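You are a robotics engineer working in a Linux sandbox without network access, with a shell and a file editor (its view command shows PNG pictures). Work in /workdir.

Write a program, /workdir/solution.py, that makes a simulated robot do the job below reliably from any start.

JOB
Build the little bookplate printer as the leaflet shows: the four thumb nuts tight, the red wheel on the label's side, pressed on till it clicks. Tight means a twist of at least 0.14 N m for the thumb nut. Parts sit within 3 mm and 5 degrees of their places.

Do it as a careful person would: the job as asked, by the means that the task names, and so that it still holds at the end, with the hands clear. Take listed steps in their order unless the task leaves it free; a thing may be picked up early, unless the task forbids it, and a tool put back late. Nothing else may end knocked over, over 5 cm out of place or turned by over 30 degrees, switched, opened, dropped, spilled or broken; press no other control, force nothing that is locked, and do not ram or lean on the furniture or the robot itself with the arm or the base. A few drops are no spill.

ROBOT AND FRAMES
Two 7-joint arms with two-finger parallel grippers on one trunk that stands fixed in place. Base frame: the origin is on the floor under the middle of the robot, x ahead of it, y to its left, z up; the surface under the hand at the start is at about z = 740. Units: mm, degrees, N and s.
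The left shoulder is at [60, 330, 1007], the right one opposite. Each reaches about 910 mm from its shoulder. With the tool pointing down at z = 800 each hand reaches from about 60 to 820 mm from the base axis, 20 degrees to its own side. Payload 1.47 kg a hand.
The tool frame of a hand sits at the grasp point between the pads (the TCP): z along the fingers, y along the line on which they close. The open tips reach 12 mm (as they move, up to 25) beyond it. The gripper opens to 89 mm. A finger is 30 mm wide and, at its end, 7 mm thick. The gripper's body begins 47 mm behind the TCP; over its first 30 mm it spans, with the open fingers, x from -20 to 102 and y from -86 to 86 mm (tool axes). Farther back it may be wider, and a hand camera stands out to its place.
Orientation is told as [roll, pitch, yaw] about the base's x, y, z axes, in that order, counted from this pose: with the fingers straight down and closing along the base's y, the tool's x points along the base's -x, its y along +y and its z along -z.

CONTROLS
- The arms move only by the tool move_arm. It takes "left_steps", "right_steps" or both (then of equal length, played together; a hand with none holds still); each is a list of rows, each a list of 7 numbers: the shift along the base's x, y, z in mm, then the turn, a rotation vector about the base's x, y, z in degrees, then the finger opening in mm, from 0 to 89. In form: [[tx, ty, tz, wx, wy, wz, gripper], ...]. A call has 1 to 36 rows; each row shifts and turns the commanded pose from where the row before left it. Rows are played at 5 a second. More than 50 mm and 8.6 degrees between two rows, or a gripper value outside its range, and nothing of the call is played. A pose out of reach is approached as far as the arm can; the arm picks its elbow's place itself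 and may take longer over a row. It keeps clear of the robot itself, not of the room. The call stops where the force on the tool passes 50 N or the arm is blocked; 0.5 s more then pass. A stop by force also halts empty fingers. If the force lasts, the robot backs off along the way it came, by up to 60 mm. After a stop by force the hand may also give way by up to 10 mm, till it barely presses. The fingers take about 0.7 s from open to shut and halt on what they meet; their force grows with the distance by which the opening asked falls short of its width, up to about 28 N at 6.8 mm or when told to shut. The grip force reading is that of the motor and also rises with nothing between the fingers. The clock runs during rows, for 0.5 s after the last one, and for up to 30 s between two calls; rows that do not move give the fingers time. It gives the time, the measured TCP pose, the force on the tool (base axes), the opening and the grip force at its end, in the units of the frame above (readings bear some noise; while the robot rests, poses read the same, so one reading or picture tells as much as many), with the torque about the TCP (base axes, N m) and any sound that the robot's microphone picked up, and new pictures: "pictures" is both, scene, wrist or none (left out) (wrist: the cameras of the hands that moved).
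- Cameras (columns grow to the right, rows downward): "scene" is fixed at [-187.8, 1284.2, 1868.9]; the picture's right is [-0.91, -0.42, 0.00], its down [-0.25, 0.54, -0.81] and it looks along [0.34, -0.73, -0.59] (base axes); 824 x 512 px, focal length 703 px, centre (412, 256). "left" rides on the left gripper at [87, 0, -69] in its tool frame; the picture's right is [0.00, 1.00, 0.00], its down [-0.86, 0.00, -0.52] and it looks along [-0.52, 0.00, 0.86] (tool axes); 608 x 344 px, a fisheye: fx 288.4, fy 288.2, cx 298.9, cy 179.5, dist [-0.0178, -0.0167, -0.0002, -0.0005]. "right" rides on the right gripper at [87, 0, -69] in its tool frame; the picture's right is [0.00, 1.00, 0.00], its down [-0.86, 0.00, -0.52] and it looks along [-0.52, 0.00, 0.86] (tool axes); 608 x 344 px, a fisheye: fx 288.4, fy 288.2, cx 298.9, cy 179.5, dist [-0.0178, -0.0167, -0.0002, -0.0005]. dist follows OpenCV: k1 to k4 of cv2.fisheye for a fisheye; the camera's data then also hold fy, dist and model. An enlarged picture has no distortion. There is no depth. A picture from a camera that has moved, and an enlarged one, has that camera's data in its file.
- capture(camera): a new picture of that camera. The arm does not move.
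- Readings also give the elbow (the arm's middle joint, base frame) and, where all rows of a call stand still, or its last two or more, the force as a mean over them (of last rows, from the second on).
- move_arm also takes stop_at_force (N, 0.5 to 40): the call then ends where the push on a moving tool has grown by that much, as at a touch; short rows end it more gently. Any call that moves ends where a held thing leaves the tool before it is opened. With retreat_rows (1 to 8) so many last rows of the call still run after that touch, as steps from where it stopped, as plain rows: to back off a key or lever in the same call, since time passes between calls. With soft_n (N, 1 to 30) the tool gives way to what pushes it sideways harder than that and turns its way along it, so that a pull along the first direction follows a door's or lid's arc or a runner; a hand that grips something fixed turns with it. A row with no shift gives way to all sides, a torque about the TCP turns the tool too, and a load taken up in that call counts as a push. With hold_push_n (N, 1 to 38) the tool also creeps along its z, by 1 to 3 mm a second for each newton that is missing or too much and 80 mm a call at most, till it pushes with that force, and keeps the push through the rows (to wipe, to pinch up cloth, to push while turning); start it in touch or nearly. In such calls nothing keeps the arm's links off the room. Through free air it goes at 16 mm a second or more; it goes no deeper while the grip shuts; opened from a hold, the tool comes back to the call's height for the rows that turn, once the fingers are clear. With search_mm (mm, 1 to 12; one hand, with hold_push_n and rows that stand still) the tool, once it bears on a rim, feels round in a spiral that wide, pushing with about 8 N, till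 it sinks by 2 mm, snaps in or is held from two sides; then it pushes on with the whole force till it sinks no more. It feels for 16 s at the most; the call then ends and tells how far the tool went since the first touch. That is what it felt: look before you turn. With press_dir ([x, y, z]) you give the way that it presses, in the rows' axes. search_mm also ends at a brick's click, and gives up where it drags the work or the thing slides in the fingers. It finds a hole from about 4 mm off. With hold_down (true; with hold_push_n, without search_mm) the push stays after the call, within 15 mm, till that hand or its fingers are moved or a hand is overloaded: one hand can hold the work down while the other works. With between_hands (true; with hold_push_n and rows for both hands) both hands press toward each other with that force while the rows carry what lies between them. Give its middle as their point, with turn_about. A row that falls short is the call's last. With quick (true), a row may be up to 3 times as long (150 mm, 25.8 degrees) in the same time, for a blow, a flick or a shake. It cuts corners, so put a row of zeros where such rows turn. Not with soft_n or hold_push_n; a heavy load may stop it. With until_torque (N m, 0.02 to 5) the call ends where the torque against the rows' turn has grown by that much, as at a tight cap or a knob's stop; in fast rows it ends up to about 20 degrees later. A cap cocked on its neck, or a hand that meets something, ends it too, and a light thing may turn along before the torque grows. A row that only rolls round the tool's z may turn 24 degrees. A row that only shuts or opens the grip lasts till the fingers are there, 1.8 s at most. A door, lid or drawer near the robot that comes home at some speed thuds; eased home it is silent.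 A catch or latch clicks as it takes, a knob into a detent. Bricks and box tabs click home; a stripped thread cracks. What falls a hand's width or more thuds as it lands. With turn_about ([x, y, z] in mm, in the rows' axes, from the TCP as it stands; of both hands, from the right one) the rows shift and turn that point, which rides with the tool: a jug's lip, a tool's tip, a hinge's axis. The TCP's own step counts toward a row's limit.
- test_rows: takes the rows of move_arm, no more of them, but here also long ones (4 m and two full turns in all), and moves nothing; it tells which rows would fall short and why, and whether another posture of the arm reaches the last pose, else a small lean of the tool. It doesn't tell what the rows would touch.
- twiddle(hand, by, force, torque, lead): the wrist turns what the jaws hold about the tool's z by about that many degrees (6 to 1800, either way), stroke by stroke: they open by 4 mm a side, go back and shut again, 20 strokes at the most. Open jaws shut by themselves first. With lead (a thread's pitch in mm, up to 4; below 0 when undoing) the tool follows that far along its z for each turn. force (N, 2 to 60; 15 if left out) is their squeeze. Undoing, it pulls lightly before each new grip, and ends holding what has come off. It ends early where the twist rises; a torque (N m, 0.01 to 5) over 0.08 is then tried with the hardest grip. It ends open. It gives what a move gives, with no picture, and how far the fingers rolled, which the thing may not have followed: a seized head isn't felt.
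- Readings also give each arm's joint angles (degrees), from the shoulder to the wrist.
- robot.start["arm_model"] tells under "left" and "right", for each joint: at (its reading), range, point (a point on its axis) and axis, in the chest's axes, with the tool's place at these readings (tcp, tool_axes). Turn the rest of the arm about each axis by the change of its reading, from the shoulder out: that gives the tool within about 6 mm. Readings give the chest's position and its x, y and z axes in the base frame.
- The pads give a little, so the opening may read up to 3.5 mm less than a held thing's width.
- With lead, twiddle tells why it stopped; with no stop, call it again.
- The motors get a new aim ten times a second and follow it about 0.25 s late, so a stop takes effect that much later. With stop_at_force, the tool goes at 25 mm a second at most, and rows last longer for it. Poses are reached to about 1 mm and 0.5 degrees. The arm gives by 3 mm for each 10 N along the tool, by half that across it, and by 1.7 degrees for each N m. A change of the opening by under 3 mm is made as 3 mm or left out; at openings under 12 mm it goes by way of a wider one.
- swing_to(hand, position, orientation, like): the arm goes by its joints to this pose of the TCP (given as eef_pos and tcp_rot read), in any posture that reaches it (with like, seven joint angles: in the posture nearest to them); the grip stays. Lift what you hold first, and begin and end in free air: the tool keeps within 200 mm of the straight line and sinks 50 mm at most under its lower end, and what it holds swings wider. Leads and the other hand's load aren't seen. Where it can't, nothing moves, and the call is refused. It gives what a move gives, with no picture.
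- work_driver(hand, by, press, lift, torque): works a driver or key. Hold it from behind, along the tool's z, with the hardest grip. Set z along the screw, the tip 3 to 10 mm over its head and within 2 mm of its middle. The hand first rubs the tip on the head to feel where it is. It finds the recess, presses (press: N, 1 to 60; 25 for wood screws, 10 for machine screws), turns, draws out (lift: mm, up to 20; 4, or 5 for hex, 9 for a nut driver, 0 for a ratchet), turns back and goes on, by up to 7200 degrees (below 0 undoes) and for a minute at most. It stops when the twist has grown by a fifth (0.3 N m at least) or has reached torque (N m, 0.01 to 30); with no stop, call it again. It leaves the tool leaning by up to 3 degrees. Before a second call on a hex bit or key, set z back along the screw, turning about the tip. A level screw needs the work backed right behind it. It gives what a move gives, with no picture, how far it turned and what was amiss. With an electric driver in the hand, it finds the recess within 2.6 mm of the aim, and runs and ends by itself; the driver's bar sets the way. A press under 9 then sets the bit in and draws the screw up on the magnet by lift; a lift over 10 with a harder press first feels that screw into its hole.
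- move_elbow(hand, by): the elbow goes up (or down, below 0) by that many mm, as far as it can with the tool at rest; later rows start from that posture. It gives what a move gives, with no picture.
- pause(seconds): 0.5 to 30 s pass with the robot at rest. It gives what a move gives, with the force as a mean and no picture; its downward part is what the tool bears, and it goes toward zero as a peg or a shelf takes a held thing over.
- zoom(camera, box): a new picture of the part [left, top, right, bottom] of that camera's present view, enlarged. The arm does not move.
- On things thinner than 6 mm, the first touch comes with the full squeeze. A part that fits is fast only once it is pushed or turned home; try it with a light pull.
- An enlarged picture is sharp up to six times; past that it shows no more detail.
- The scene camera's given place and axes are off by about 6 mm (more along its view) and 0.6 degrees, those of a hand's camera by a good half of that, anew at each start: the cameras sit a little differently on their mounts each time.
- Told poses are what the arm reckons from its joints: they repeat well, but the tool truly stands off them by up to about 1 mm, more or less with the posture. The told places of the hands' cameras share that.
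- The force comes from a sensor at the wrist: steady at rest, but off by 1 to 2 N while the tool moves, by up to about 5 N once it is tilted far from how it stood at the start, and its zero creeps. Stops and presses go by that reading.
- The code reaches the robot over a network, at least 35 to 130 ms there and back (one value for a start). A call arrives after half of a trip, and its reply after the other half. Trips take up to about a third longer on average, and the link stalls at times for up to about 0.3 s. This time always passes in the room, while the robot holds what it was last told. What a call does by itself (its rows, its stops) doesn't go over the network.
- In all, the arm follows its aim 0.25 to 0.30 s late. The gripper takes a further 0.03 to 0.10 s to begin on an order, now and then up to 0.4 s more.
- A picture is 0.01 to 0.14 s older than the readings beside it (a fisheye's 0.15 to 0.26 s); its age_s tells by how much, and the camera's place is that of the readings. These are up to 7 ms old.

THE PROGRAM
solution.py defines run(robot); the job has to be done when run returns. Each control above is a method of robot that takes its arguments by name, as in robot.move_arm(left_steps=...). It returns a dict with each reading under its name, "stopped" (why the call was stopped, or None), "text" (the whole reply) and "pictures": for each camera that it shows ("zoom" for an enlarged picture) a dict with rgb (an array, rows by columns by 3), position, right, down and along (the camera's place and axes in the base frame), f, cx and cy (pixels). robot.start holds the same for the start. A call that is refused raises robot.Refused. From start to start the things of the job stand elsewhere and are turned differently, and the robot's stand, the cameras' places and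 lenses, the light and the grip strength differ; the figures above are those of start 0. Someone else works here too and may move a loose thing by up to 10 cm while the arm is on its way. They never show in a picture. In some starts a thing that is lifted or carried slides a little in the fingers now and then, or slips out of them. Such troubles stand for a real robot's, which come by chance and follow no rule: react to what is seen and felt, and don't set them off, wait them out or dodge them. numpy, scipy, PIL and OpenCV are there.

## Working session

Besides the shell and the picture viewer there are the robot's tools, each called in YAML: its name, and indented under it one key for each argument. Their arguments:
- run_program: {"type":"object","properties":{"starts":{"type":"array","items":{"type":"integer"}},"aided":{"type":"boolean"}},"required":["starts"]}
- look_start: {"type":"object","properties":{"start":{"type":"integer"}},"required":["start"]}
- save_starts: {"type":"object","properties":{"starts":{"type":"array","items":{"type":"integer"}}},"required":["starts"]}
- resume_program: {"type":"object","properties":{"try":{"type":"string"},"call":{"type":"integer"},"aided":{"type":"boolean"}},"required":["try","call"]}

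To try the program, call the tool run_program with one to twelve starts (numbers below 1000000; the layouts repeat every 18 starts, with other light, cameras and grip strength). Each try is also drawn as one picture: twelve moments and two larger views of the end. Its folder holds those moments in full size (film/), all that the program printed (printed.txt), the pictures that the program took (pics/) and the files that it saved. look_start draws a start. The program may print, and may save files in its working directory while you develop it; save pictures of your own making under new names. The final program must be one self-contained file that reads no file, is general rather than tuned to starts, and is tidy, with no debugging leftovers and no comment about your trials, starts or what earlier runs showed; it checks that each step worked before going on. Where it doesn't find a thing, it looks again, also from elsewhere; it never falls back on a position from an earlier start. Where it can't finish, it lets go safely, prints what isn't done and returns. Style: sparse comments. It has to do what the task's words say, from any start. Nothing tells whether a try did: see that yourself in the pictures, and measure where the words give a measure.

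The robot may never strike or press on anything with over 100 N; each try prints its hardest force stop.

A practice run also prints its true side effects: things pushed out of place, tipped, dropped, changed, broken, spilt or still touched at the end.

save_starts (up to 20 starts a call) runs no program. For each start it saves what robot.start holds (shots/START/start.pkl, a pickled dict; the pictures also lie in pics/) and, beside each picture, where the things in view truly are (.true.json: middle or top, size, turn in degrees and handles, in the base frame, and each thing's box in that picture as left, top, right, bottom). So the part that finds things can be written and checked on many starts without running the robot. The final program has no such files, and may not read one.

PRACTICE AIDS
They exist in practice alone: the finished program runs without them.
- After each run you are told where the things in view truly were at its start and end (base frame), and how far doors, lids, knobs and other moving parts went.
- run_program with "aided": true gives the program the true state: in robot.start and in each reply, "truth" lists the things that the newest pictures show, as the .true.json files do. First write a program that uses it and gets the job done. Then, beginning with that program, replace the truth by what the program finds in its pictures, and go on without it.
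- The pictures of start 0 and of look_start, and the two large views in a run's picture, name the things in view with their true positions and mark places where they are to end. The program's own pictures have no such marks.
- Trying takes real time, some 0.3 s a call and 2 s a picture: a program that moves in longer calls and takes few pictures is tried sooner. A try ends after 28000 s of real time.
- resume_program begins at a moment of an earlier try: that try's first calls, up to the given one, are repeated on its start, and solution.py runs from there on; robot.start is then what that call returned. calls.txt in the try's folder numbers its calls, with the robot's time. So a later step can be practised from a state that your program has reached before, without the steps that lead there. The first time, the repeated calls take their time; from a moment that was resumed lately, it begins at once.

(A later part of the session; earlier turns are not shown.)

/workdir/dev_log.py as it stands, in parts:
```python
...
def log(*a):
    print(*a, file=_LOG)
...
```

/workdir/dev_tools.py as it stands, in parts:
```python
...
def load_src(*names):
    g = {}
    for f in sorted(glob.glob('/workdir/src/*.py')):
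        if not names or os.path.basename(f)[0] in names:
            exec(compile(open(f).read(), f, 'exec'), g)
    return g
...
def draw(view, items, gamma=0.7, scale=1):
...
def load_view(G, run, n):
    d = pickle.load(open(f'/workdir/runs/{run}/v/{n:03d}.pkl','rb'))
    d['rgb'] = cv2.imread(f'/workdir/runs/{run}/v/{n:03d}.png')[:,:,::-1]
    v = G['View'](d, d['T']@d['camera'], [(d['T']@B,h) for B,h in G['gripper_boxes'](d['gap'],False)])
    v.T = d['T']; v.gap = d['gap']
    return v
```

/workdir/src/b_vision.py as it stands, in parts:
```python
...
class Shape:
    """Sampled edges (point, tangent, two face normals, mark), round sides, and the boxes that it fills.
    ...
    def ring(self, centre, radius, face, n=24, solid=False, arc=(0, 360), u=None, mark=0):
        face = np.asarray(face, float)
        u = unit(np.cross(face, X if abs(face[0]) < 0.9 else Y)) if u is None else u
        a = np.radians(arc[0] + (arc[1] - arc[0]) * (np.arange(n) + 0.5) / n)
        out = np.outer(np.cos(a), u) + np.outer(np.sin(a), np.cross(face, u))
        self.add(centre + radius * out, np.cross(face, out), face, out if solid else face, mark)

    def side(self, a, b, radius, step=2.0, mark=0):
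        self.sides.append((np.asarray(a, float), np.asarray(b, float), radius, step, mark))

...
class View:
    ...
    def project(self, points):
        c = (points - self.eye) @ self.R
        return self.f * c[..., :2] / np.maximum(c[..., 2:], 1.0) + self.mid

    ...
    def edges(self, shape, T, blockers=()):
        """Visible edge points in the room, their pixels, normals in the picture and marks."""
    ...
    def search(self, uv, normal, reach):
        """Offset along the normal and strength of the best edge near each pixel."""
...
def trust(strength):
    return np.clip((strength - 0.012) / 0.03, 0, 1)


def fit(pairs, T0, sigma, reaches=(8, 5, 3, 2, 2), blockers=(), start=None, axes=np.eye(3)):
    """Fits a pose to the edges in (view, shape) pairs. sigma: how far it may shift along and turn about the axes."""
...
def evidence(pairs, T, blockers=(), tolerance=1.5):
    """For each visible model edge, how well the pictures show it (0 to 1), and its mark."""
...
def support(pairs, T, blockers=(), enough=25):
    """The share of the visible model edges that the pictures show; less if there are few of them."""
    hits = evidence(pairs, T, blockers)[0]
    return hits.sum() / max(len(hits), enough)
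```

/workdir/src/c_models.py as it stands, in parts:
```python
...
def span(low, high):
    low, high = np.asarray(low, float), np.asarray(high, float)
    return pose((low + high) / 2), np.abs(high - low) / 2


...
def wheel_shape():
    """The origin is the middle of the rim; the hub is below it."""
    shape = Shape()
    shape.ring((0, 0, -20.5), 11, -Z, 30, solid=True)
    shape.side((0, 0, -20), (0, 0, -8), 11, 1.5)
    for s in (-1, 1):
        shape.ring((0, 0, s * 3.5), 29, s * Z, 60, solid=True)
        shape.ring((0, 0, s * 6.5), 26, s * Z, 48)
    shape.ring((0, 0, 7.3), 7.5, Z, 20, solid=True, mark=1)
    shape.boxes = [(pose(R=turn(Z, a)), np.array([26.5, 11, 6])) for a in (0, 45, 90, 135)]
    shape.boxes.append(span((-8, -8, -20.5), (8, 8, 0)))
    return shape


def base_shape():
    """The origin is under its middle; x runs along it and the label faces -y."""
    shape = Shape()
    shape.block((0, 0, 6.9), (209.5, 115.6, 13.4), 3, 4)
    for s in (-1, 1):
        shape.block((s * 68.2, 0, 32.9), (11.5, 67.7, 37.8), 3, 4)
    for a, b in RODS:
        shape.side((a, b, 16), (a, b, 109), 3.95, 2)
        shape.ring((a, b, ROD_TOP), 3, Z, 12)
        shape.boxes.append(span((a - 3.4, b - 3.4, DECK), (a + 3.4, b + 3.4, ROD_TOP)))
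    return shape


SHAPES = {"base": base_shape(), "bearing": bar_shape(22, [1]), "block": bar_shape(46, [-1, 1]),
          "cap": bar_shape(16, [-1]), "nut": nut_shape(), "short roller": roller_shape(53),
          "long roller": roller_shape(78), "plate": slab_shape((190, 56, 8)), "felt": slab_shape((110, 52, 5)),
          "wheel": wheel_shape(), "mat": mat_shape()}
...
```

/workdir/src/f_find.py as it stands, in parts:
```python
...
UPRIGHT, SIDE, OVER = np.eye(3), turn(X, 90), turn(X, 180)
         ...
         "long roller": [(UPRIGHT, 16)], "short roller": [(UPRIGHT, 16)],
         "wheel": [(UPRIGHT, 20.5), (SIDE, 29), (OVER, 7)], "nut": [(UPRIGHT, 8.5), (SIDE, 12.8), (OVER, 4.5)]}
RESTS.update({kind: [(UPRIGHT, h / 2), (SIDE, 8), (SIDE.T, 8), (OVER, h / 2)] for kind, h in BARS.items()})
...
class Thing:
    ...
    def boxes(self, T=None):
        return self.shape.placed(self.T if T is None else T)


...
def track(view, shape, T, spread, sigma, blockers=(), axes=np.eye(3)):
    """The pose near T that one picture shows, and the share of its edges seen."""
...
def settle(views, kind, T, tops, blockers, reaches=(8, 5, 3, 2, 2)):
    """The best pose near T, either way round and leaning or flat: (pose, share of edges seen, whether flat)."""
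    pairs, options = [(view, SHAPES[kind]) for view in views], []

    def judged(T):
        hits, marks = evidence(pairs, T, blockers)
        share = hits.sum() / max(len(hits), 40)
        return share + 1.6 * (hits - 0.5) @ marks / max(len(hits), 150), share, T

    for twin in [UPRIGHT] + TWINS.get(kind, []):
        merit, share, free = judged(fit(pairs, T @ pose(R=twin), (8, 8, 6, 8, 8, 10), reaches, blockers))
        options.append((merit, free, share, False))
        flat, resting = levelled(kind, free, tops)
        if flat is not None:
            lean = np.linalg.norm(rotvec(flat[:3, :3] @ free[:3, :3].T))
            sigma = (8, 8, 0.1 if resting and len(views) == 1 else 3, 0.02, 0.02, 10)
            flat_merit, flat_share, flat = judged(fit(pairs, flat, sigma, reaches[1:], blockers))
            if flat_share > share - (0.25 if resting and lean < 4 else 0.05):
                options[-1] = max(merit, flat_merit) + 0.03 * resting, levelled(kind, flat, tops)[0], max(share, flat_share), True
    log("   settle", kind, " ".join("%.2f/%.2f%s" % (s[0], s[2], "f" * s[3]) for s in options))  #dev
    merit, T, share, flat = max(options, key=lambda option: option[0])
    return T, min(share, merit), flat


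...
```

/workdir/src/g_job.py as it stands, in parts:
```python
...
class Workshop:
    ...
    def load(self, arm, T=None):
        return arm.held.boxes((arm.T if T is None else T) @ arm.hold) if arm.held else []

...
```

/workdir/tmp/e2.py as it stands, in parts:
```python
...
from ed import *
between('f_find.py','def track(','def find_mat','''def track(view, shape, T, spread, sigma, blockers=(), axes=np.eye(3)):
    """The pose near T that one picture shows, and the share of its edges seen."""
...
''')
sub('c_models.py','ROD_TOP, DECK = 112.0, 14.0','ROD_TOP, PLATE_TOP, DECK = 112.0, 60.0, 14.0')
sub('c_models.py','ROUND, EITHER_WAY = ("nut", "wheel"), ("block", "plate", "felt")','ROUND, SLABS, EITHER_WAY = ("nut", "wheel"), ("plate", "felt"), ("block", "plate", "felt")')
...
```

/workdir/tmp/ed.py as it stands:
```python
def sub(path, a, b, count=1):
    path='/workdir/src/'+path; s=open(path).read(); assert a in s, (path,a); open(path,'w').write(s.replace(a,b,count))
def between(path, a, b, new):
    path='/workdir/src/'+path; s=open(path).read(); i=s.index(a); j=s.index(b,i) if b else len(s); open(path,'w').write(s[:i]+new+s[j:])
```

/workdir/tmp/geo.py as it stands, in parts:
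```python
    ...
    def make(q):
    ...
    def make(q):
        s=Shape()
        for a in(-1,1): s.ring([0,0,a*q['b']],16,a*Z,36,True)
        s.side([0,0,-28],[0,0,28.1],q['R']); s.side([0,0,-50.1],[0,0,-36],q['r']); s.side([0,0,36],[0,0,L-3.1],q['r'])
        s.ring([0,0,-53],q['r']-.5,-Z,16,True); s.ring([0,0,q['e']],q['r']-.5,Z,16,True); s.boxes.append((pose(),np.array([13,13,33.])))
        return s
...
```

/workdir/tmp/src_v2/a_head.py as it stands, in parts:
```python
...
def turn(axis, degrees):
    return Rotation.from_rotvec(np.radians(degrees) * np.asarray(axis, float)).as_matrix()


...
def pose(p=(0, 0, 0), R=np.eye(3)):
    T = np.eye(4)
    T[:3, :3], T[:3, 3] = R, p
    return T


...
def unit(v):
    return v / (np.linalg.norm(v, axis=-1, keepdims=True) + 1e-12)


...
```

```bash
cd /workdir && cat dev_tools.py dev_log.py tmp/ed.py tmp/lg.sh tmp/t4.py; ls runs | tail -20; cat mk.sh
```

```text
import pickle, glob, json, sys, os
def load_src(*names):
    g = {}
    for f in sorted(glob.glob('/workdir/src/*.py')):
        if not names or os.path.basename(f)[0] in names:
            exec(compile(open(f).read(), f, 'exec'), g)
    return g
import numpy as np, cv2
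from scipy.spatial.transform import Rotation as Rot
def load_shot(path):
    z, st, hand = pickle.load(open(path,'rb'))
    T = np.eye(4); T[:3,:3] = Rot.from_euler('xyz', st[hand+'_tcp_rot'], degrees=True).as_matrix()@np.diag([-1,1,-1.]); T[:3,3]=st[hand+'_eef_pos']
    C = np.eye(4); C[:3,:3] = Rot.from_matrix(np.stack([z['right'],z['down'],z['along']],1)).as_matrix(); C[:3,3]=z['position']
    return z, T, C, st[hand+'_finger_gap']
def draw(view, items, gamma=0.7, scale=1):
    im = np.clip(255*(view.rgb[:,:,::-1]/255.)**gamma,0,255).astype(np.uint8).copy()
    if scale!=1: im=cv2.resize(im,None,fx=scale,fy=scale,interpolation=cv2.INTER_CUBIC)
    for shape,T in items:
        p,uv,n,tags = view.edges(shape,T)
        if not len(p): continue
        o,s = view.search(uv,n,2.5)
        for q,oo,ss in zip(uv,o,s):
            q=(q+0.5)*scale-0.5
            cv2.circle(im,(int(q[0]*16),int(q[1]*16)),14,(0,255,0) if abs(oo)<1.5 and ss>0.027 else (0,0,255),-1,cv2.LINE_AA,4)
    return im
def load_view(G, run, n):
    d = pickle.load(open(f'/workdir/runs/{run}/v/{n:03d}.pkl','rb'))
    d['rgb'] = cv2.imread(f'/workdir/runs/{run}/v/{n:03d}.png')[:,:,::-1]
    v = G['View'](d, d['T']@d['camera'], [(d['T']@B,h) for B,h in G['gripper_boxes'](d['gap'],False)])
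    v.T = d['T']; v.gap = d['gap']
    return v


# ---- development logging
import pickle as _pickle, os as _os
np.set_printoptions(precision=2, suppress=True, linewidth=170)
_LOG = open("log.txt", "w", buffering=1)
_N = [0]
def log(*a):
    print(*a, file=_LOG)
def truth_of(robot, name):
    tr = robot.start["truth"]; things = tr["things"] if isinstance(tr, dict) else tr
    return [t for t in things if t["name"] == name]
_view = Arm.view
def _logged_view(self, points):
    z = self.zoom(points); _N[0] += 1
    v = View(z, self.T @ self.camera, self.boxes(camera=False)); v.number = _N[0]
    _os.makedirs("v", exist_ok=True)
    cv2.imwrite("v/%03d.png" % _N[0], z["rgb"][:, :, ::-1])
    _pickle.dump(dict(f=z["f"], cx=z["cx"], cy=z["cy"], T=self.T, camera=self.camera, gap=self.gap, hand=self.name), open("v/%03d.pkl" % _N[0], "wb"))
    log("  view", _N[0], self.name, self.at, round(self.gap, 1))
    return v
Arm.view = _logged_view
_read = Arm.read
def _logged_read(self, reply):
    r = _read(self, reply)
    extra = [l for l in reply["text"].split("\n") if not l.startswith(("left", "right", "chest", "clock"))]
    y, t = split_yaw(self.T[:3, :3])
    log("   ", reply["clock"], self.name[0], self.at, "yaw %.1f" % y, t[:2], "F", self.force, "M", self.moment, "gap", self.gap, "q", self.joints.round().astype(int), " | ".join(extra)[:260])
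    return r
Arm.read = _logged_read
def save_state(job, tag):
    d = {k: v for k, v in job.__dict__.items() if k not in ("robot", "memo", "arms", "loose", "bench", "failures")}
    d["arms"] = [{k: v for k, v in a.__dict__.items() if k not in ("robot", "reply", "held")} for a in job.arms]
    d["loose"] = [(t.kind, t.T, t.flat) for t in job.loose]
    d["bench"] = job.bench.__dict__
    _pickle.dump(d, open("state_%s.pkl" % tag, "wb"))
    log("STATE", tag, "clock", max(a.reply["clock"] for a in job.arms))
def load_state(robot, path, offline=False):
    d = _pickle.load(open(path, "rb"))
    job = Job.__new__(Job); job.__dict__.update(d); job.robot, job.memo, job.arms, job.failures = robot, {}, [], (Trouble, robot.Refused)
    for x in d["arms"]:
        a = Arm.__new__(Arm); a.__dict__.update(x); a.robot, a.held = robot, None; job.arms.append(a)
    job.bench = Bench.__new__(Bench); job.bench.__dict__.update(d["bench"])
    job.loose = [Thing(*t) for t in d["loose"]]
    if not offline:
        r = robot.pause(seconds=0.5)
        for a in job.arms: a.read(r)
    return job
def sub(path, a, b, count=1):
    path='/workdir/src/'+path; s=open(path).read(); assert a in s, (path,a); open(path,'w').write(s.replace(a,b,count))
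def between(path, a, b, new):
    path='/workdir/src/'+path; s=open(path).read(); i=s.index(a); j=s.index(b,i) if b else len(s); open(path,'w').write(s[:i]+new+s[j:])
#!/bin/bash
# lg.sh run [pattern]: the log without raw readings
grep -vE '^ +[0-9.]+ [lr] \[|^  view|settle|^travel|^mat|^behind' /workdir/runs/$1/log.txt | cut -c1-${W:-170}
import sys,re,time; sys.path[:0]=['/workdir']
from dev_tools import *
G=load_src(); G['log']=print; globals().update(G)
np.set_printoptions(precision=2,suppress=True,linewidth=200)
v=load_view(G,'021_start0',71); sh=SHAPES['cap']; ims=[]
for tw in (UPRIGHT,OVER):
    T=pose((505.2,239.2,757),turn(Z,heading(v.T[:3,0]))@tw)
    T=fit([(v,sh)],T,(8,8,6,8,8,10),(16,12,8,5,3,2))
    h,m=evidence([(v,sh)],T); print(T[:3,3],T[2,:3],h.mean(),len(h),m.sum(),h[m])
    p,uv,n,mk=v.edges(sh,T); print(v.search(uv,n,2.5)[1][mk>0])
    ims.append(draw(v,[(sh,T)],0.5,1.5)[100:800,300:620])
cv2.imwrite('tmp/o.png',np.hstack(ims))
020_start44
020_start45
020_start46
020_start47
020_start48
020_start49
020_start50
020_start53
021_start0
021_start1
021_start15
021_start16
021_start6
021_start9
022_start0
022_start12
022_start13
022_start15
022_start2
022_start8
#!/bin/bash
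# mk.sh : final build;  mk.sh dev : build with logging;  mk.sh file... : build with logging and extra files
cd /workdir
if [ -z "$1" ]; then cat src/*.py | grep -v '#dev$' > solution.py
elif [ "$1" = dev ]; then cat src/*.py dev_log.py > solution.py
else cat src/*.py dev_log.py "$@" > solution.py; fi
python3 -m py_compile solution.py && wc -l solution.py
```

```bash
cd /workdir && W=200 tmp/lg.sh 022_start2 | grep -n -i "wheel" | head -70
```

```text
8:find wheel False [ 624.94 -445.64  769.5 ] [0. 0. 1.] merit 1.64 filled 0.51 share 0.87 True 1641
197:===== wheel
198:plan wheel None
199:aside wheel [ 624.94 -445.64  769.5 ] [0. 0. 1.] -> [ 630.04 -427.32  777.96] [0. 1. 0.] [0. 1. 0.] 38.7 17.5 right 58 pitch 40 50
200:look wheel [ 625.93 -444.51  769.5 ] [1.   1.14 0.  ] [ 0.  0. -0.] 0.85 True
201:in hand wheel [ 1.28  0.08 -0.94] [-0.02 -2.2  -0.02] 0.95
202:plan wheel ('18.2', array([ 630.04, -427.32,  777.96]), 'right', array([-13.16,   0.  ,   2.21]), array([0.94, 0.  , 0.34]), (72, 72), 178)
203:look wheel [ 632.56 -427.21  778.  ] [2.52 0.11 0.04] [   0.     -0.   -179.78] 0.74 True
204:plan wheel ('18.5', array([ 632.56, -427.21,  778.  ]), 'right', array([-13.16,   0.  ,   2.21]), array([0.94, 0.  , 0.34]), (72, 72), 178)
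205:look wheel [ 632.35 -427.35  778.  ] [-0.21 -0.14  0.  ] [  -0.      0.   -179.96] 0.88 True
206:plan wheel ('18.2', array([ 632.35, -427.35,  778.  ]), 'right', array([-13.16,   0.  ,   2.21]), array([0.94, 0.  , 0.34]), (72, 72), 178)
207:look wheel [ 632.54 -427.29  778.  ] [0.19 0.06 0.  ] [  0.    -0.   179.95] 0.74 True
208:plan wheel ('18.5', array([ 632.54, -427.29,  778.  ]), 'right', array([-13.16,   0.  ,   2.21]), array([0.94, 0.  , 0.34]), (72, 72), 178)
209:look wheel [ 632.41 -427.59  778.  ] [-0.13 -0.3   0.  ] [  -0.     -0.   -179.98] 0.87 True
210:plan wheel ('18.2', array([ 632.41, -427.59,  778.  ]), 'right', array([-13.16,   0.  ,   2.21]), array([0.94, 0.  , 0.34]), (72, 72), 178)
211:look wheel [ 632.38 -427.15  778.  ] [-0.03  0.44  0.  ] [   0.      0.   -179.97] 0.74 True
212:plan wheel ('18.5', array([ 632.38, -427.15,  778.  ]), 'right', array([-13.16,   0.  ,   2.21]), array([0.94, 0.  , 0.34]), (72, 72), 178)
213:look wheel [ 632.48 -427.53  778.  ] [ 0.1  -0.38  0.  ] [ -0.    -0.   179.97] 0.87 True
214:plan wheel ('18.2', array([ 632.48, -427.53,  778.  ]), 'right', array([-13.16,   0.  ,   2.21]), array([0.94, 0.  , 0.34]), (72, 72), 178)
215:look wheel [ 632.65 -427.3   778.  ] [0.17 0.23 0.  ] [   0.      0.   -179.94] 0.75 True
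216:TROUBLE no wheel could be taken up
218:confirm wheel [ 631.91 -427.29  778.  ] [-0.74  0.01  0.  ] 0.86 True
219:plan wheel ('18.2', array([ 631.91, -427.29,  778.  ]), 'right', array([-13.16,   0.  ,   2.21]), array([0.94, 0.  , 0.34]), (72, 72), 178)
220:look wheel [ 632.1  -427.78  778.  ] [ 0.19 -0.49  0.  ] [   0.      0.   -179.81] 0.73 True
221:plan wheel ('18.5', array([ 632.1 , -427.78,  778.  ]), 'right', array([-13.16,   0.  ,   2.21]), array([0.94, 0.  , 0.34]), (72, 72), 178)
222:look wheel [ 631.92 -427.19  778.  ] [-0.18  0.59  0.  ] [  -0.    -0.  -179.9] 0.87 True
223:plan wheel ('18.2', array([ 631.92, -427.19,  778.  ]), 'right', array([-13.16,   0.  ,   2.21]), array([0.94, 0.  , 0.34]), (72, 72), 178)
224:look wheel [ 632.04 -427.89  778.  ] [ 0.13 -0.7   0.  ] [  0.    -0.   179.87] 0.74 True
225:plan wheel ('18.5', array([ 632.04, -427.89,  778.  ]), 'right', array([-13.16,   0.  ,   2.21]), array([0.94, 0.  , 0.34]), (72, 72), 178)
226:look wheel [ 631.8  -427.79  778.  ] [-0.24  0.1   0.  ] [   0.     0.  -179.9] 0.86 True
227:plan wheel ('18.2', array([ 631.8 , -427.79,  778.  ]), 'right', array([-13.16,   0.  ,   2.21]), array([0.94, 0.  , 0.34]), (72, 72), 178)
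228:look wheel [ 632.15 -427.86  778.  ] [ 0.35 -0.07  0.  ] [  0.     0.   179.93] 0.74 True
229:plan wheel ('18.5', array([ 632.15, -427.86,  778.  ]), 'right', array([-13.16,   0.  ,   2.21]), array([0.94, 0.  , 0.34]), (72, 72), 178)
230:look wheel [ 631.56 -427.3   778.  ] [-0.59  0.56  0.  ] [  -0.     -0.   -179.98] 0.86 True
231:plan wheel ('18.2', array([ 631.56, -427.3 ,  778.  ]), 'right', array([-13.16,   0.  ,   2.21]), array([0.94, 0.  , 0.34]), (72, 72), 178)
232:look wheel [ 632.14 -427.84  778.  ] [ 0.58 -0.54  0.  ] [  0.    -0.   179.95] 0.74 True
233:plan wheel ('18.5', array([ 632.14, -427.84,  778.  ]), 'right', array([-13.16,   0.  ,   2.21]), array([0.94, 0.  , 0.34]), (72, 72), 178)
234:look wheel [ 632.06 -427.61  778.  ] [-0.08  0.23  0.  ] [  -0.     -0.   -179.93] 0.88 True
235:TROUBLE no wheel could be taken up
237:confirm wheel [ 631.23 -427.62  778.  ] [-0.83 -0.01  0.  ] 0.86 True
238:plan wheel ('18.2', array([ 631.23, -427.62,  778.  ]), 'right', array([-13.16,   0.  ,   2.21]), array([0.94, 0.  , 0.34]), (72, 72), 178)
240:look wheel [ 632.06 -427.84  778.  ] [ 0.83 -0.22  0.  ] [   0.      0.   -179.82] 0.74 True
241:plan wheel ('18.5', array([ 632.06, -427.84,  778.  ]), 'right', array([-13.16,   0.  ,   2.21]), array([0.94, 0.  , 0.34]), (72, 72), 178)
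242:look wheel [ 631.73 -427.36  778.  ] [-0.33  0.48  0.  ] [  -0.      0.   -179.91] 0.88 True
243:plan wheel ('18.2', array([ 631.73, -427.36,  778.  ]), 'right', array([-13.16,   0.  ,   2.21]), array([0.94, 0.  , 0.34]), (72, 72), 178)
244:look wheel [ 632.22 -427.94  778.  ] [ 0.48 -0.58  0.  ] [  0.    -0.   179.88] 0.74 True
245:plan wheel ('18.5', array([ 632.22, -427.94,  778.  ]), 'right', array([-13.16,   0.  ,   2.21]), array([0.94, 0.  , 0.34]), (72, 72), 178)
246:look wheel [ 631.73 -427.47  778.  ] [-0.48  0.47  0.  ] [  -0.      0.   -179.89] 0.88 True
247:plan wheel ('18.2', array([ 631.73, -427.47,  778.  ]), 'right', array([-13.16,   0.  ,   2.21]), array([0.94, 0.  , 0.34]), (72, 72), 178)
248:look wheel [ 631.9  -427.87  778.  ] [ 0.17 -0.4   0.  ] [  0.    -0.   179.87] 0.74 True
249:plan wheel ('18.5', array([ 631.9 , -427.87,  778.  ]), 'right', array([-13.16,   0.  ,   2.21]), array([0.94, 0.  , 0.34]), (72, 72), 178)
250:look wheel [ 631.87 -427.61  778.  ] [-0.03  0.26  0.  ] [  -0.     -0.   -179.88] 0.86 True
251:plan wheel ('18.2', array([ 631.87, -427.61,  778.  ]), 'right', array([-13.16,   0.  ,   2.21]), array([0.94, 0.  , 0.34]), (72, 72), 178)
252:look wheel [ 632.08 -427.85  778.  ] [ 0.21 -0.24  0.  ] [  0.     0.   179.91] 0.74 True
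253:plan wheel ('18.5', array([ 632.08, -427.85,  778.  ]), 'right', array([-13.16,   0.  ,   2.21]), array([0.94, 0.  , 0.34]), (72, 72), 178)
254:look wheel [ 631.67 -427.35  778.  ] [-0.41  0.5   0.  ] [  -0.     -0.   -179.86] 0.86 True
255:TROUBLE no wheel could be taken up
257:confirm wheel [ 631.3  -427.84  778.  ] [-0.37 -0.49  0.  ] 0.84 True
258:plan wheel ('18.2', array([ 631.3 , -427.84,  778.  ]), 'right', array([-13.16,   0.  ,   2.21]), array([0.94, 0.  , 0.34]), (72, 72), 178)
259:look wheel [ 632.26 -427.65  778.  ] [0.96 0.18 0.  ] [  0.    -0.   179.87] 0.74 True
260:plan wheel ('18.5', array([ 632.26, -427.65,  778.  ]), 'right', array([-13.16,   0.  ,   2.21]), array([0.94, 0.  , 0.34]), (72, 72), 178)
261:look wheel [ 631.93 -427.68  778.  ] [-0.33 -0.02  0.  ] [   0.      0.   -179.94] 0.86 True
262:plan wheel ('18.2', array([ 631.93, -427.68,  778.  ]), 'right', array([-13.16,   0.  ,   2.21]), array([0.94, 0.  , 0.34]), (72, 72), 178)
263:look wheel [ 631.84 -427.82  778.  ] [-0.09 -0.14  0.  ] [  0.     0.   179.92] 0.74 True
264:plan wheel ('18.5', array([ 631.84, -427.82,  778.  ]), 'right', array([-13.16,   0.  ,   2.21]), array([0.94, 0.  , 0.34]), (72, 72), 178)
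265:look wheel [ 631.97 -427.45  778.  ] [0.13 0.37 0.  ] [  -0.      0.   -179.92] 0.88 True
266:plan wheel ('18.2', array([ 631.97, -427.45,  778.  ]), 'right', array([-13.16,   0.  ,   2.21]), array([0.94, 0.  , 0.34]), (72, 72), 178)
267:look wheel [ 631.82 -427.77  778.  ] [-0.14 -0.32  0.  ] [  0.    0.  179.9] 0.74 True
268:plan wheel ('18.5', array([ 631.82, -427.77,  778.  ]), 'right', array([-13.16,   0.  ,   2.21]), array([0.94, 0.  , 0.34]), (72, 72), 178)
269:look wheel [ 631.88 -427.67  778.  ] [0.06 0.09 0.  ] [  -0.     -0.   -179.86] 0.87 True
```

```bash
cd /workdir && grep -n -E "view (99|100|101|102) |settle wheel|look wheel" runs/022_start2/log.txt | head -20; cat > tmp/t5.py <<'E'
import sys,re,time; sys.path[:0]=['/workdir']
from dev_tools import *
G=load_src(); G['log']=print; globals().update(G)
np.set_printoptions(precision=2,suppress=True,linewidth=200)
sh=SHAPES['wheel']; rows=[]
for run,n,p in (('022_start2',100,(632.5,-427.2,778)),('022_start2',101,(632.5,-427.2,778))):
    v=load_view(G,run,n); ims=[]
    ax=unit(v.T[:3,2]*[1,1,0]); 
    for s in (1,-1):
        z=s*ax; y=unit(np.cross(Z,z)); T=pose(p,np.stack([np.cross(y,z),y,z],1))
        T=fit([(v,sh)],T,(8,8,.1,.1,.1,10),(16,12,8,5,3,2))
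        h,m=evidence([(v,sh)],T); print(run,n,T[:3,3],T[:3,2],h.mean(),len(h),m.sum())
        im=draw(v,[(sh,T)],0.5,1.0); c=v.project(T[:3,3]).astype(int)
        ims.append(cv2.resize(im[max(0,c[1]-170):c[1]+170,max(0,c[0]-190):c[0]+190],(570,510)))
    rows.append(np.hstack(ims))
cv2.imwrite('tmp/o.png',np.vstack(rows))
E
python3 tmp/t5.py
```

```text
72:   settle wheel 1.00/0.87f 0.67/0.67f
73:   settle wheel 1.00/0.87f 0.67/0.67f
729:   settle wheel 0.85/0.87f 0.72/0.72f
730:look wheel [ 625.93 -444.51  769.5 ] [1.   1.14 0.  ] [ 0.  0. -0.] 0.85 True
737:  view 99 right [ 630.6 -440.6  812.3] 58.0
746:  view 100 right [ 630.2 -405.8  857.6] 71.5
747:   settle wheel 0.69/0.75f 0.77/0.74f
748:look wheel [ 632.56 -427.21  778.  ] [2.52 0.11 0.04] [   0.     -0.   -179.78] 0.74 True
752:  view 101 right [ 632.4 -448.8  857.5] 71.5
753:   settle wheel 0.75/0.72f 0.91/0.88f
754:look wheel [ 632.35 -427.35  778.  ] [-0.21 -0.14  0.  ] [  -0.      0.   -179.96] 0.88 True
758:  view 102 right [ 632.8 -405.4  857.4] 71.5
759:   settle wheel 0.72/0.76f 0.77/0.74f
760:look wheel [ 632.54 -427.29  778.  ] [0.19 0.06 0.  ] [  0.    -0.   179.95] 0.74 True
765:   settle wheel 0.73/0.71f 0.90/0.87f
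766:look wheel [ 632.41 -427.59  778.  ] [-0.13 -0.3   0.  ] [  -0.     -0.   -179.98] 0.87 True
771:   settle wheel 0.72/0.74f 0.77/0.74f
772:look wheel [ 632.38 -427.15  778.  ] [-0.03  0.44  0.  ] [   0.      0.   -179.97] 0.74 True
777:   settle wheel 0.70/0.69f 0.90/0.87f
778:look wheel [ 632.48 -427.53  778.  ] [ 0.1  -0.38  0.  ] [ -0.    -0.   179.97] 0.87 True
022_start2 100 [ 632.57 -427.18  777.99] [ 0. -1. -0.] 0.7365072081291598 153 20.0
022_start2 100 [ 632.56 -427.19  778.  ] [-0.  1.  0.] 0.7302408702207617 133 0.0
022_start2 101 [ 632.38 -427.36  778.01] [-0.  1. -0.] 0.7094601672507969 153 20.0
022_start2 101 [ 632.35 -427.36  778.01] [ 0. -1.  0.] 0.8804616883897515 134 0.0
```

View /workdir/tmp/o.png

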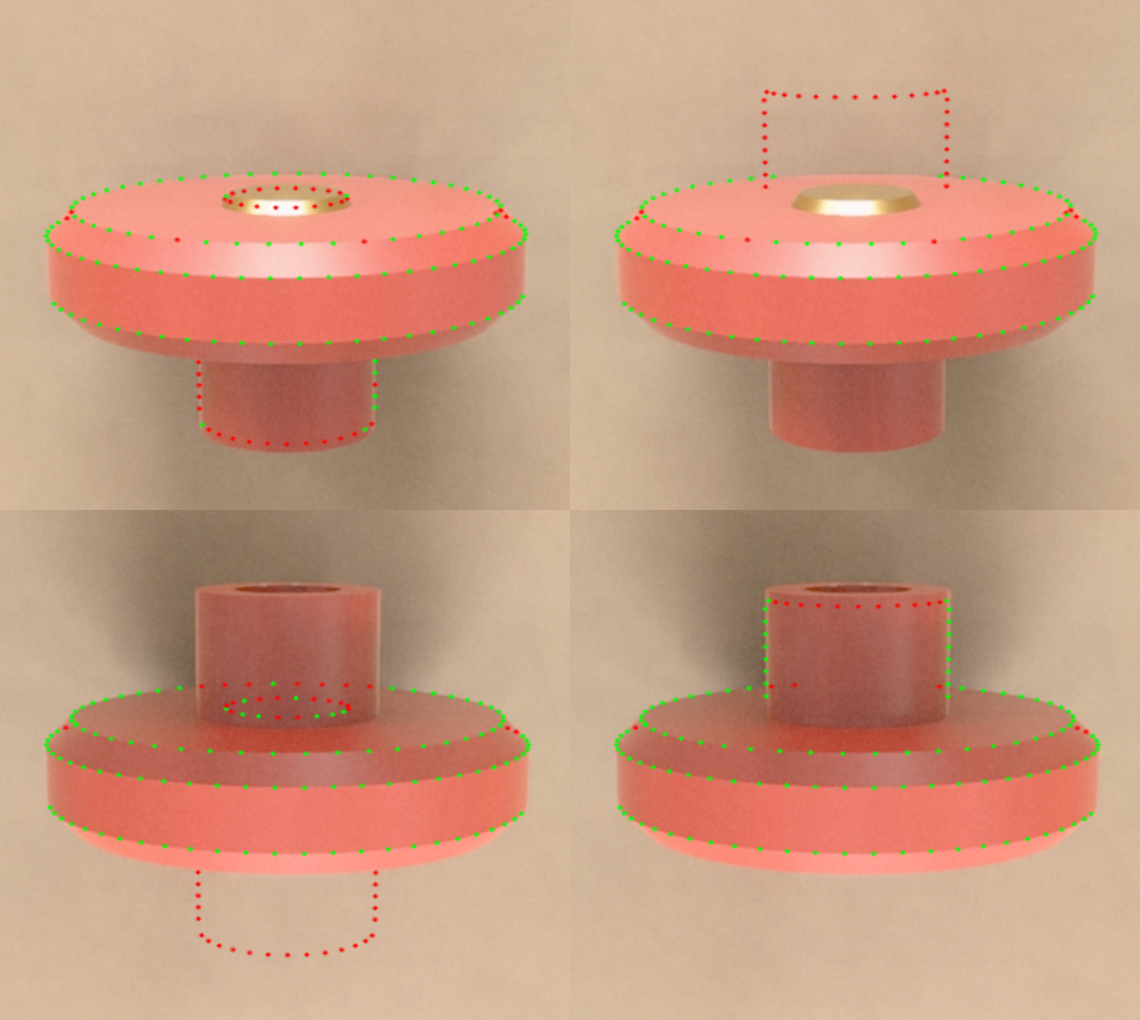

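```bash
cd /workdir && cat > tmp/t6.py <<'E'
import sys,re,time; sys.path[:0]=['/workdir']
from dev_tools import *
G=load_src(); G['log']=print; globals().update(G)
np.set_printoptions(precision=2,suppress=True,linewidth=200)
rim=Shape()
for s in (-1,1):
    rim.ring((0,0,s*3.5),29,s*Z,60,solid=True); rim.ring((0,0,s*6.5),26,s*Z,48)
rim.boxes=SHAPES['wheel'].boxes
for run,n,p in (('022_start2',100,(632.5,-427.2,778)),('022_start2',101,(632.5,-427.2,778)),('022_start2',102,(632.5,-427.2,778)),('022_start2',103,(632.5,-427.2,778))):
    v=load_view(G,run,n)
    z=-Y; y=unit(np.cross(Z,z)); T=pose(p,np.stack([np.cross(y,z),y,z],1))
    T=fit([(v,rim)],T,(8,8,8,.1,.1,10),(16,12,8,5,3,2)); print(n,T[:3,3],support([(v,rim)],T))
    def sc(make):
        s=Shape(); make(s); s.boxes=rim.boxes[:4]
        _,uv,nn,_=v.edges(s,T)
        if len(uv)<4: return 0
        o,st=v.search(uv,nn,2.5); return (trust(st)*np.exp(-o**2/1.0)).sum()
    def best(f,*grids):
        r=sorted([(sc(lambda s:f(s,*a)),a) for a in itertools.product(*grids)],reverse=True)[:3]; return [(round(x,1),np.round(a,2).tolist()) for x,a in r]
    print(' hub side',best(lambda s,r:s.side((0,0,-20),(0,0,-8),r,1),np.arange(10,12.5,.1)))
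    print(' hub end',best(lambda s,z,r:s.ring((0,0,z),r,-Z,60,solid=True),np.arange(-24,-19,.2),[11,11.2]))
    print(' boss top',best(lambda s,z,r:s.ring((0,0,z),r,Z,40,solid=True),np.arange(7.5,10,.2),np.arange(6,9,.2)))
    print(' boss foot',best(lambda s,z,r:s.ring((0,0,z),r,Z,40,solid=True),[6.5],np.arange(6,9,.2)))
    for s_ in (-1,1):
        print(' face',s_,best(lambda s,z,r:s.ring((0,0,s_*z),r,s_*Z,60),np.arange(5.5,8,.2),np.arange(25,27.5,.2)))
        print(' rim',s_,best(lambda s,z,r:s.ring((0,0,s_*z),r,s_*Z,60,solid=True),np.arange(2.5,5,.2),np.arange(28,30,.2)))
E
python3 tmp/t6.py; grep -i -A12 "wheel" runs/022_start2/printed.txt | head -5; python3 - <<'E'
import json,glob
f=sorted(glob.glob('/workdir/shots/2/pics/*.true.json'))
for x in f[:1]:
    d=json.load(open(x)); d=d['things'] if isinstance(d,dict) else d
    for t in d:
        if 'wheel' in t['name']: print(t)
E
```

```text
100 [ 632.56 -427.12  777.71] 0.937308220565319
 hub side [(np.float64(13.4), [10.7]), (np.float64(12.1), [10.6]), (np.float64(8.3), [10.8])]
 hub end [(np.float64(24.9), [-21.6, 11.0]), (np.float64(20.4), [-21.6, 11.2]), (np.float64(16.3), [-21.4, 11.2])]
 boss top [(np.float64(30.2), [7.9, 6.8]), (np.float64(29.7), [7.9, 7.0]), (np.float64(27.3), [7.9, 6.6])]
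 boss foot [(np.float64(22.6), [6.5, 8.0]), (np.float64(22.5), [6.5, 7.8]), (np.float64(18.7), [6.5, 8.2])]
 face -1 [(0, [7.9, 27.4]), (0, [7.9, 27.2]), (0, [7.9, 27.0])]
 rim -1 [(np.float64(22.8), [3.5, 29.0]), (np.float64(21.3), [3.5, 29.2]), (np.float64(20.1), [3.3, 29.6])]
 face 1 [(np.float64(49.2), [6.5, 25.8]), (np.float64(48.7), [6.5, 26.0]), (np.float64(43.9), [6.5, 25.6])]
 rim 1 [(np.float64(29.6), [3.5, 29.0]), (np.float64(24.0), [3.5, 29.2]), (np.float64(23.7), [3.7, 29.4])]
101 [ 632.39 -427.29  778.32] 0.9371824644860767
 hub side [(np.float64(23.0), [11.1]), (np.float64(21.8), [10.6]), (np.float64(21.6), [10.7])]
 hub end [(np.float64(17.6), [-21.6, 11.2]), (np.float64(16.3), [-22.0, 11.0]), (np.float64(15.7), [-22.0, 11.2])]
 boss top [(np.float64(0.1), [9.9, 8.8]), (np.float64(0.0), [9.9, 8.6]), (np.float64(0.0), [9.9, 8.4])]
 boss foot [(0, [6.5, 8.8]), (0, [6.5, 8.6]), (0, [6.5, 8.4])]
 face -1 [(np.float64(44.3), [6.5, 26.0]), (np.float64(42.6), [6.5, 25.8]), (np.float64(35.6), [6.5, 25.6])]
 rim -1 [(np.float64(31.0), [3.5, 29.0]), (np.float64(25.6), [3.5, 28.8]), (np.float64(23.1), [3.5, 29.2])]
 face 1 [(0, [7.9, 27.4]), (0, [7.9, 27.2]), (0, [7.9, 27.0])]
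 rim 1 [(np.float64(23.5), [3.5, 29.0]), (np.float64(21.9), [3.5, 29.2]), (np.float64(19.7), [3.3, 29.6])]
102 [ 632.54 -427.25  777.91] 0.9524244780934185
 hub side [(np.float64(15.4), [10.7]), (np.float64(13.0), [10.8]), (np.float64(10.4), [10.6])]
 hub end [(np.float64(25.3), [-21.6, 11.0]), (np.float64(18.2), [-21.6, 11.2]), (np.float64(17.9), [-21.4, 11.2])]
 boss top [(np.float64(29.2), [7.9, 6.8]), (np.float64(29.2), [7.9, 7.0]), (np.float64(27.3), [8.1, 6.8])]
 boss foot [(np.float64(23.4), [6.5, 8.0]), (np.float64(23.0), [6.5, 7.8]), (np.float64(19.3), [6.5, 8.2])]
 face -1 [(0, [7.9, 27.4]), (0, [7.9, 27.2]), (0, [7.9, 27.0])]
 rim -1 [(np.float64(22.7), [3.5, 29.0]), (np.float64(21.8), [3.5, 29.2]), (np.float64(19.9), [3.3, 29.6])]
 face 1 [(np.float64(50.7), [6.5, 25.8]), (np.float64(50.5), [6.5, 26.0]), (np.float64(44.6), [6.5, 25.6])]
 rim 1 [(np.float64(30.1), [3.5, 29.0]), (np.float64(24.0), [3.5, 28.8]), (np.float64(24.0), [3.5, 29.2])]
103 [ 632.42 -427.6   778.02] 0.9456965236436753
 hub side [(np.float64(22.9), [11.1]), (np.float64(22.1), [10.6]), (np.float64(18.0), [10.7])]
 hub end [(np.float64(16.9), [-21.6, 11.2]), (np.float64(15.7), [-22.0, 11.0]), (np.float64(15.4), [-22.0, 11.2])]
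 boss top [(np.float64(0.0), [9.9, 8.6]), (np.float64(0.0), [9.9, 8.8]), (np.float64(0.0), [9.9, 8.4])]
 boss foot [(0, [6.5, 8.8]), (0, [6.5, 8.6]), (0, [6.5, 8.4])]
 face -1 [(np.float64(44.0), [6.5, 26.0]), (np.float64(41.8), [6.5, 25.8]), (np.float64(34.5), [6.5, 25.6])]
 rim -1 [(np.float64(31.0), [3.5, 29.0]), (np.float64(25.4), [3.5, 28.8]), (np.float64(22.6), [3.7, 29.4])]
 face 1 [(0, [7.9, 27.4]), (0, [7.9, 27.2]), (0, [7.9, 27.0])]
 rim 1 [(np.float64(23.4), [3.5, 29.0]), (np.float64(21.5), [3.5, 29.2]), (np.float64(19.8), [3.3, 29.6])]
Trouble: no wheel could be taken up
Trouble: no wheel could be taken up
Trouble: no wheel could be taken up
Trouble: no wheel could be taken up
Trouble: no wheel could be taken up
{'name': 'hand wheel', 'centre': [626.0, -445.0, 763.0], 'size': [58.0, 58.0, 28.0], 'yaw': -92.0, 'tilt': 0, 'foot_top_z': [749.0, 777.0], 'box': [31, 193, 47, 215]}
```

```bash
cd /workdir && cat > tmp/e.py <<'E'
import sys; sys.path.insert(0,'/workdir/tmp')
from ed import *
between('c_models.py','    shape.ring((0, 0, -20.5), 11, -Z, 30','def base_shape','''    shape.ring((0, 0, -21.6), 11, -Z, 30, solid=True, mark=2)
    shape.side((0, 0, -21), (0, 0, -8), 10.85, 1.5, mark=2)
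    for s in (-1, 1):
        shape.ring((0, 0, s * 3.5), 29, s * Z, 60, solid=True)
        shape.ring((0, 0, s * 6.5), 25.9, s * Z, 48)
    shape.ring((0, 0, 7.9), 6.9, Z, 20, solid=True, mark=1)
    shape.boxes = [(pose(R=turn(Z, a)), np.array([26.5, 11, 6])) for a in (0, 45, 90, 135)]
    shape.boxes.append(span((-8, -8, -21.5), (8, 8, 0)))
    return shape


''')
sub('f_find.py','"wheel": [(UPRIGHT, 20.5)','"wheel": [(UPRIGHT, 21.5)')
sub('f_find.py','''    merit, T, share, flat = max(options, key=lambda option: option[0])
''','''    merit, T, share, flat = max(options, key=lambda option: option[0] + 0.06 * (option is options[0] and len(views) == 1))
''')
E
python3 tmp/e.py; cat > tmp/t7.py <<'E'
import sys,re,time; sys.path[:0]=['/workdir']
from dev_tools import *
G=load_src(); G['log']=print; globals().update(G)
np.set_printoptions(precision=2,suppress=True,linewidth=200)
for run in sorted(glob.glob('runs/02[12]_*')):
    run=run[5:]; last=None; k=0
    for l in open(f'runs/{run}/log.txt'):
        m=re.match(r'  view (\d+)',l)
        if m: last=int(m[1])
        if l.startswith('look wheel') and k<4:
            k+=1
            p=np.array([float(x) for x in re.search(r'\[(.*?)\]',l)[1].split()])
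            v=load_view(G,run,last); print(run,last,l.strip()[:100])
            if abs(p[2]-778)<2:
                ax=unit(v.T[:3,2]*[1,1,0]) if abs(v.T[2,2])<0.99 else v.T[:3,0]
                ax=unit(np.cross(v.T[:3,1],Z)); z=ax; y=unit(np.cross(Z,z)); T=pose(p,np.stack([np.cross(y,z),y,z],1))
            else: T=pose(p)
            T=track(v,SHAPES['wheel'],T,(4, 4, 0.5, 1, 1, 4),(8, 8, 2, 4, 4, 8))[0]
            T,s,f=settle([v],'wheel',T,[749.],[],(16, 12, 8, 5, 3, 2)); print('     ->',T[:3,3],T[:3,2],round(s,2),f)
E
python3 tmp/t7.py
```

```text
021_start1 102 look wheel [ 564.92 -456.91  771.33] [-0.41 -0.76  1.83] [-0.11 -0.25  0.  ] 0.80 False
   settle wheel 1.04/0.91f 0.24/0.65f
     -> [ 565.02 -456.81  770.5 ] [0. 0. 1.] 0.91 True
021_start1 103 look wheel [ 565.06 -456.93  771.22] [ 0.13 -0.02 -0.11] [ 0.   -0.05  0.  ] 0.82 False
   settle wheel 1.03/0.90f 0.23/0.64f
     -> [ 565.1  -456.87  770.5 ] [0. 0. 1.] 0.9 True
021_start6 116 look wheel [ 590.97 -465.8   771.22] [-0.99 -0.12  1.72] [-0.09 -0.01 -0.  ] 0.89 False
   settle wheel 1.14/1.00f 0.28/0.71f
     -> [ 591.06 -465.84  770.5 ] [ 0. -0.  1.] 1.0 True
021_start6 117 look wheel [ 590.92 -465.95  771.52] [-0.05 -0.15  0.3 ] [-0.01 -0.06 -0.  ] 0.89 False
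   settle wheel 1.11/1.00 0.31/0.72f
     -> [ 590.85 -465.93  771.78] [-0.  0.  1.] 1.0 False
021_start9 98 look wheel [ 526.96 -431.12  770.53] [0.08 0.18 1.04] [0.19 0.15 0.  ] 0.76 False
   settle wheel 1.24/0.94f 0.26/0.68f
     -> [ 527.04 -431.21  770.5 ] [-0.  0.  1.] 0.94 True
021_start9 99 look wheel [ 526.01 -431.05  769.5 ] [-0.95  0.08 -1.04] [-0.19 -0.15 -0.  ] 0.84 True
   settle wheel 1.14/1.00f 0.25/0.71f
     -> [ 526.08 -430.96  770.5 ] [-0. -0.  1.] 1.0 True
021_start9 101 look wheel [ 520.42 -390.19  778.  ] [-0.31  0.79  0.05] [ 0.    0.   -0.11] 0.76 True
   settle wheel 1.40/0.91f 0.51/0.68f
     -> [ 520.39 -390.23  778.  ] [-0.5  -0.87 -0.  ] 0.91 True
022_start0 93 look wheel [ 600.07 -422.26  770.05] [ 1.11 -0.88  0.55] [-180.      0.01   -0.  ] 0.77 True
   settle wheel 1.30/0.96f 0.58/0.76f
     -> [ 600.42 -423.44  770.5 ] [-0. -0.  1.] 0.96 True
022_start0 94 look wheel [ 599.41 -421.01  769.5 ] [-0.66  1.25 -0.55] [180.  -0.  -0.] 0.89 True
   settle wheel 1.13/0.99f 0.26/0.70f
     -> [ 599.33 -421.15  770.5 ] [-0.  0.  1.] 0.99 True
022_start0 95 look wheel [ 599.88 -422.11  769.89] [ 0.47 -1.1   0.39] [-180.    0.    0.] 0.76 True
   settle wheel 1.30/0.96f 0.48/0.74f
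     -> [ 600.35 -423.74  770.5 ] [ 0. -0.  1.] 0.96 True
022_start0 96 look wheel [ 599.63 -422.29  769.5 ] [-0.25 -0.18 -0.39] [-180.   -0.    0.] 0.90 True
   settle wheel 1.14/1.00f 0.36/0.73f
     -> [ 599.62 -422.25  770.5 ] [ 0. -0.  1.] 1.0 True
022_start12 115 look wheel [ 712.28 -261.87  769.5 ] [-0.15  0.67  0.  ] [-0. -0.  0.] 0.84 True
   settle wheel 1.06/0.92f 0.32/0.68f
     -> [ 712.07 -261.89  770.5 ] [ 0. -0.  1.] 0.92 True
022_start13 95 look wheel [ 665.63 -230.04  771.39] [0.14 0.01 1.89] [-180.    0.    0.] 0.72 True
   settle wheel 1.25/0.95 0.47/0.72f
     -> [ 665.45 -229.35  771.33] [ 0.   -0.01  1.  ] 0.95 False
022_start13 96 look wheel [ 665.76 -229.3   771.34] [ 0.12  0.74 -0.06] [179.74   0.     0.39] 0.87 False
   settle wheel 1.11/0.97f 0.22/0.68f
     -> [ 665.77 -229.16  770.5 ] [0. 0. 1.] 0.97 True
022_start13 97 look wheel [ 665.86 -229.23  771.45] [0.1  0.07 0.11] [0.62 0.26 0.01] 0.72 False
   settle wheel 1.30/0.96 0.35/0.71f
     -> [ 665.82 -229.14  771.46] [ 0.   -0.01  1.  ] 0.96 False
022_start15 158 look wheel [ 662.68 -398.8   770.33] [-0.1  -0.53  0.83] [180.  -0.  -0.] 0.70 True
   settle wheel 1.32/0.96f 0.45/0.72f
     -> [ 662.67 -399.19  770.5 ] [-0.  0.  1.] 0.96 True
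022_start15 159 look wheel [ 662.64 -398.29  769.5 ] [-0.04  0.52 -0.83] [-180.   -0.    0.] 0.88 True
   settle wheel 1.14/1.00f 0.31/0.72f
     -> [ 662.67 -398.32  770.5 ] [ 0. -0.  1.] 1.0 True
022_start15 160 look wheel [ 662.6  -396.13  769.5 ] [-0.04  2.15  0.  ] [-0.  0. -0.] 0.74 True
   settle wheel 1.34/0.98f 0.50/0.75f
     -> [ 662.59 -399.01  770.5 ] [-0.  0.  1.] 0.98 True
022_start2 98 look wheel [ 625.93 -444.51  769.5 ] [1.   1.14 0.  ] [ 0.  0. -0.] 0.85 True
   settle wheel 1.13/0.99f 0.27/0.71f
     -> [ 625.91 -444.47  770.5 ] [ 0. -0.  1.] 0.99 True
022_start2 100 look wheel [ 632.56 -427.21  778.  ] [2.52 0.11 0.04] [   0.     -0.   -179.78] 0.74 True
   settle wheel 0.46/0.74f 1.31/0.95f
     -> [ 632.53 -427.21  778.  ] [ 0. -1.  0.] 0.95 True
022_start2 101 look wheel [ 632.35 -427.35  778.  ] [-0.21 -0.14  0.  ] [  -0.      0.   -179.96] 0.88 True
   settle wheel 1.23/0.94f 0.42/0.69f
     -> [ 632.28 -427.35  778.  ] [ 0. -1. -0.] 0.94 True
022_start2 102 look wheel [ 632.54 -427.29  778.  ] [0.19 0.06 0.  ] [  0.    -0.   179.95] 0.74 True
   settle wheel 0.47/0.74f 1.31/0.95f
     -> [ 632.54 -427.3   778.  ] [ 0. -1.  0.] 0.95 True
```

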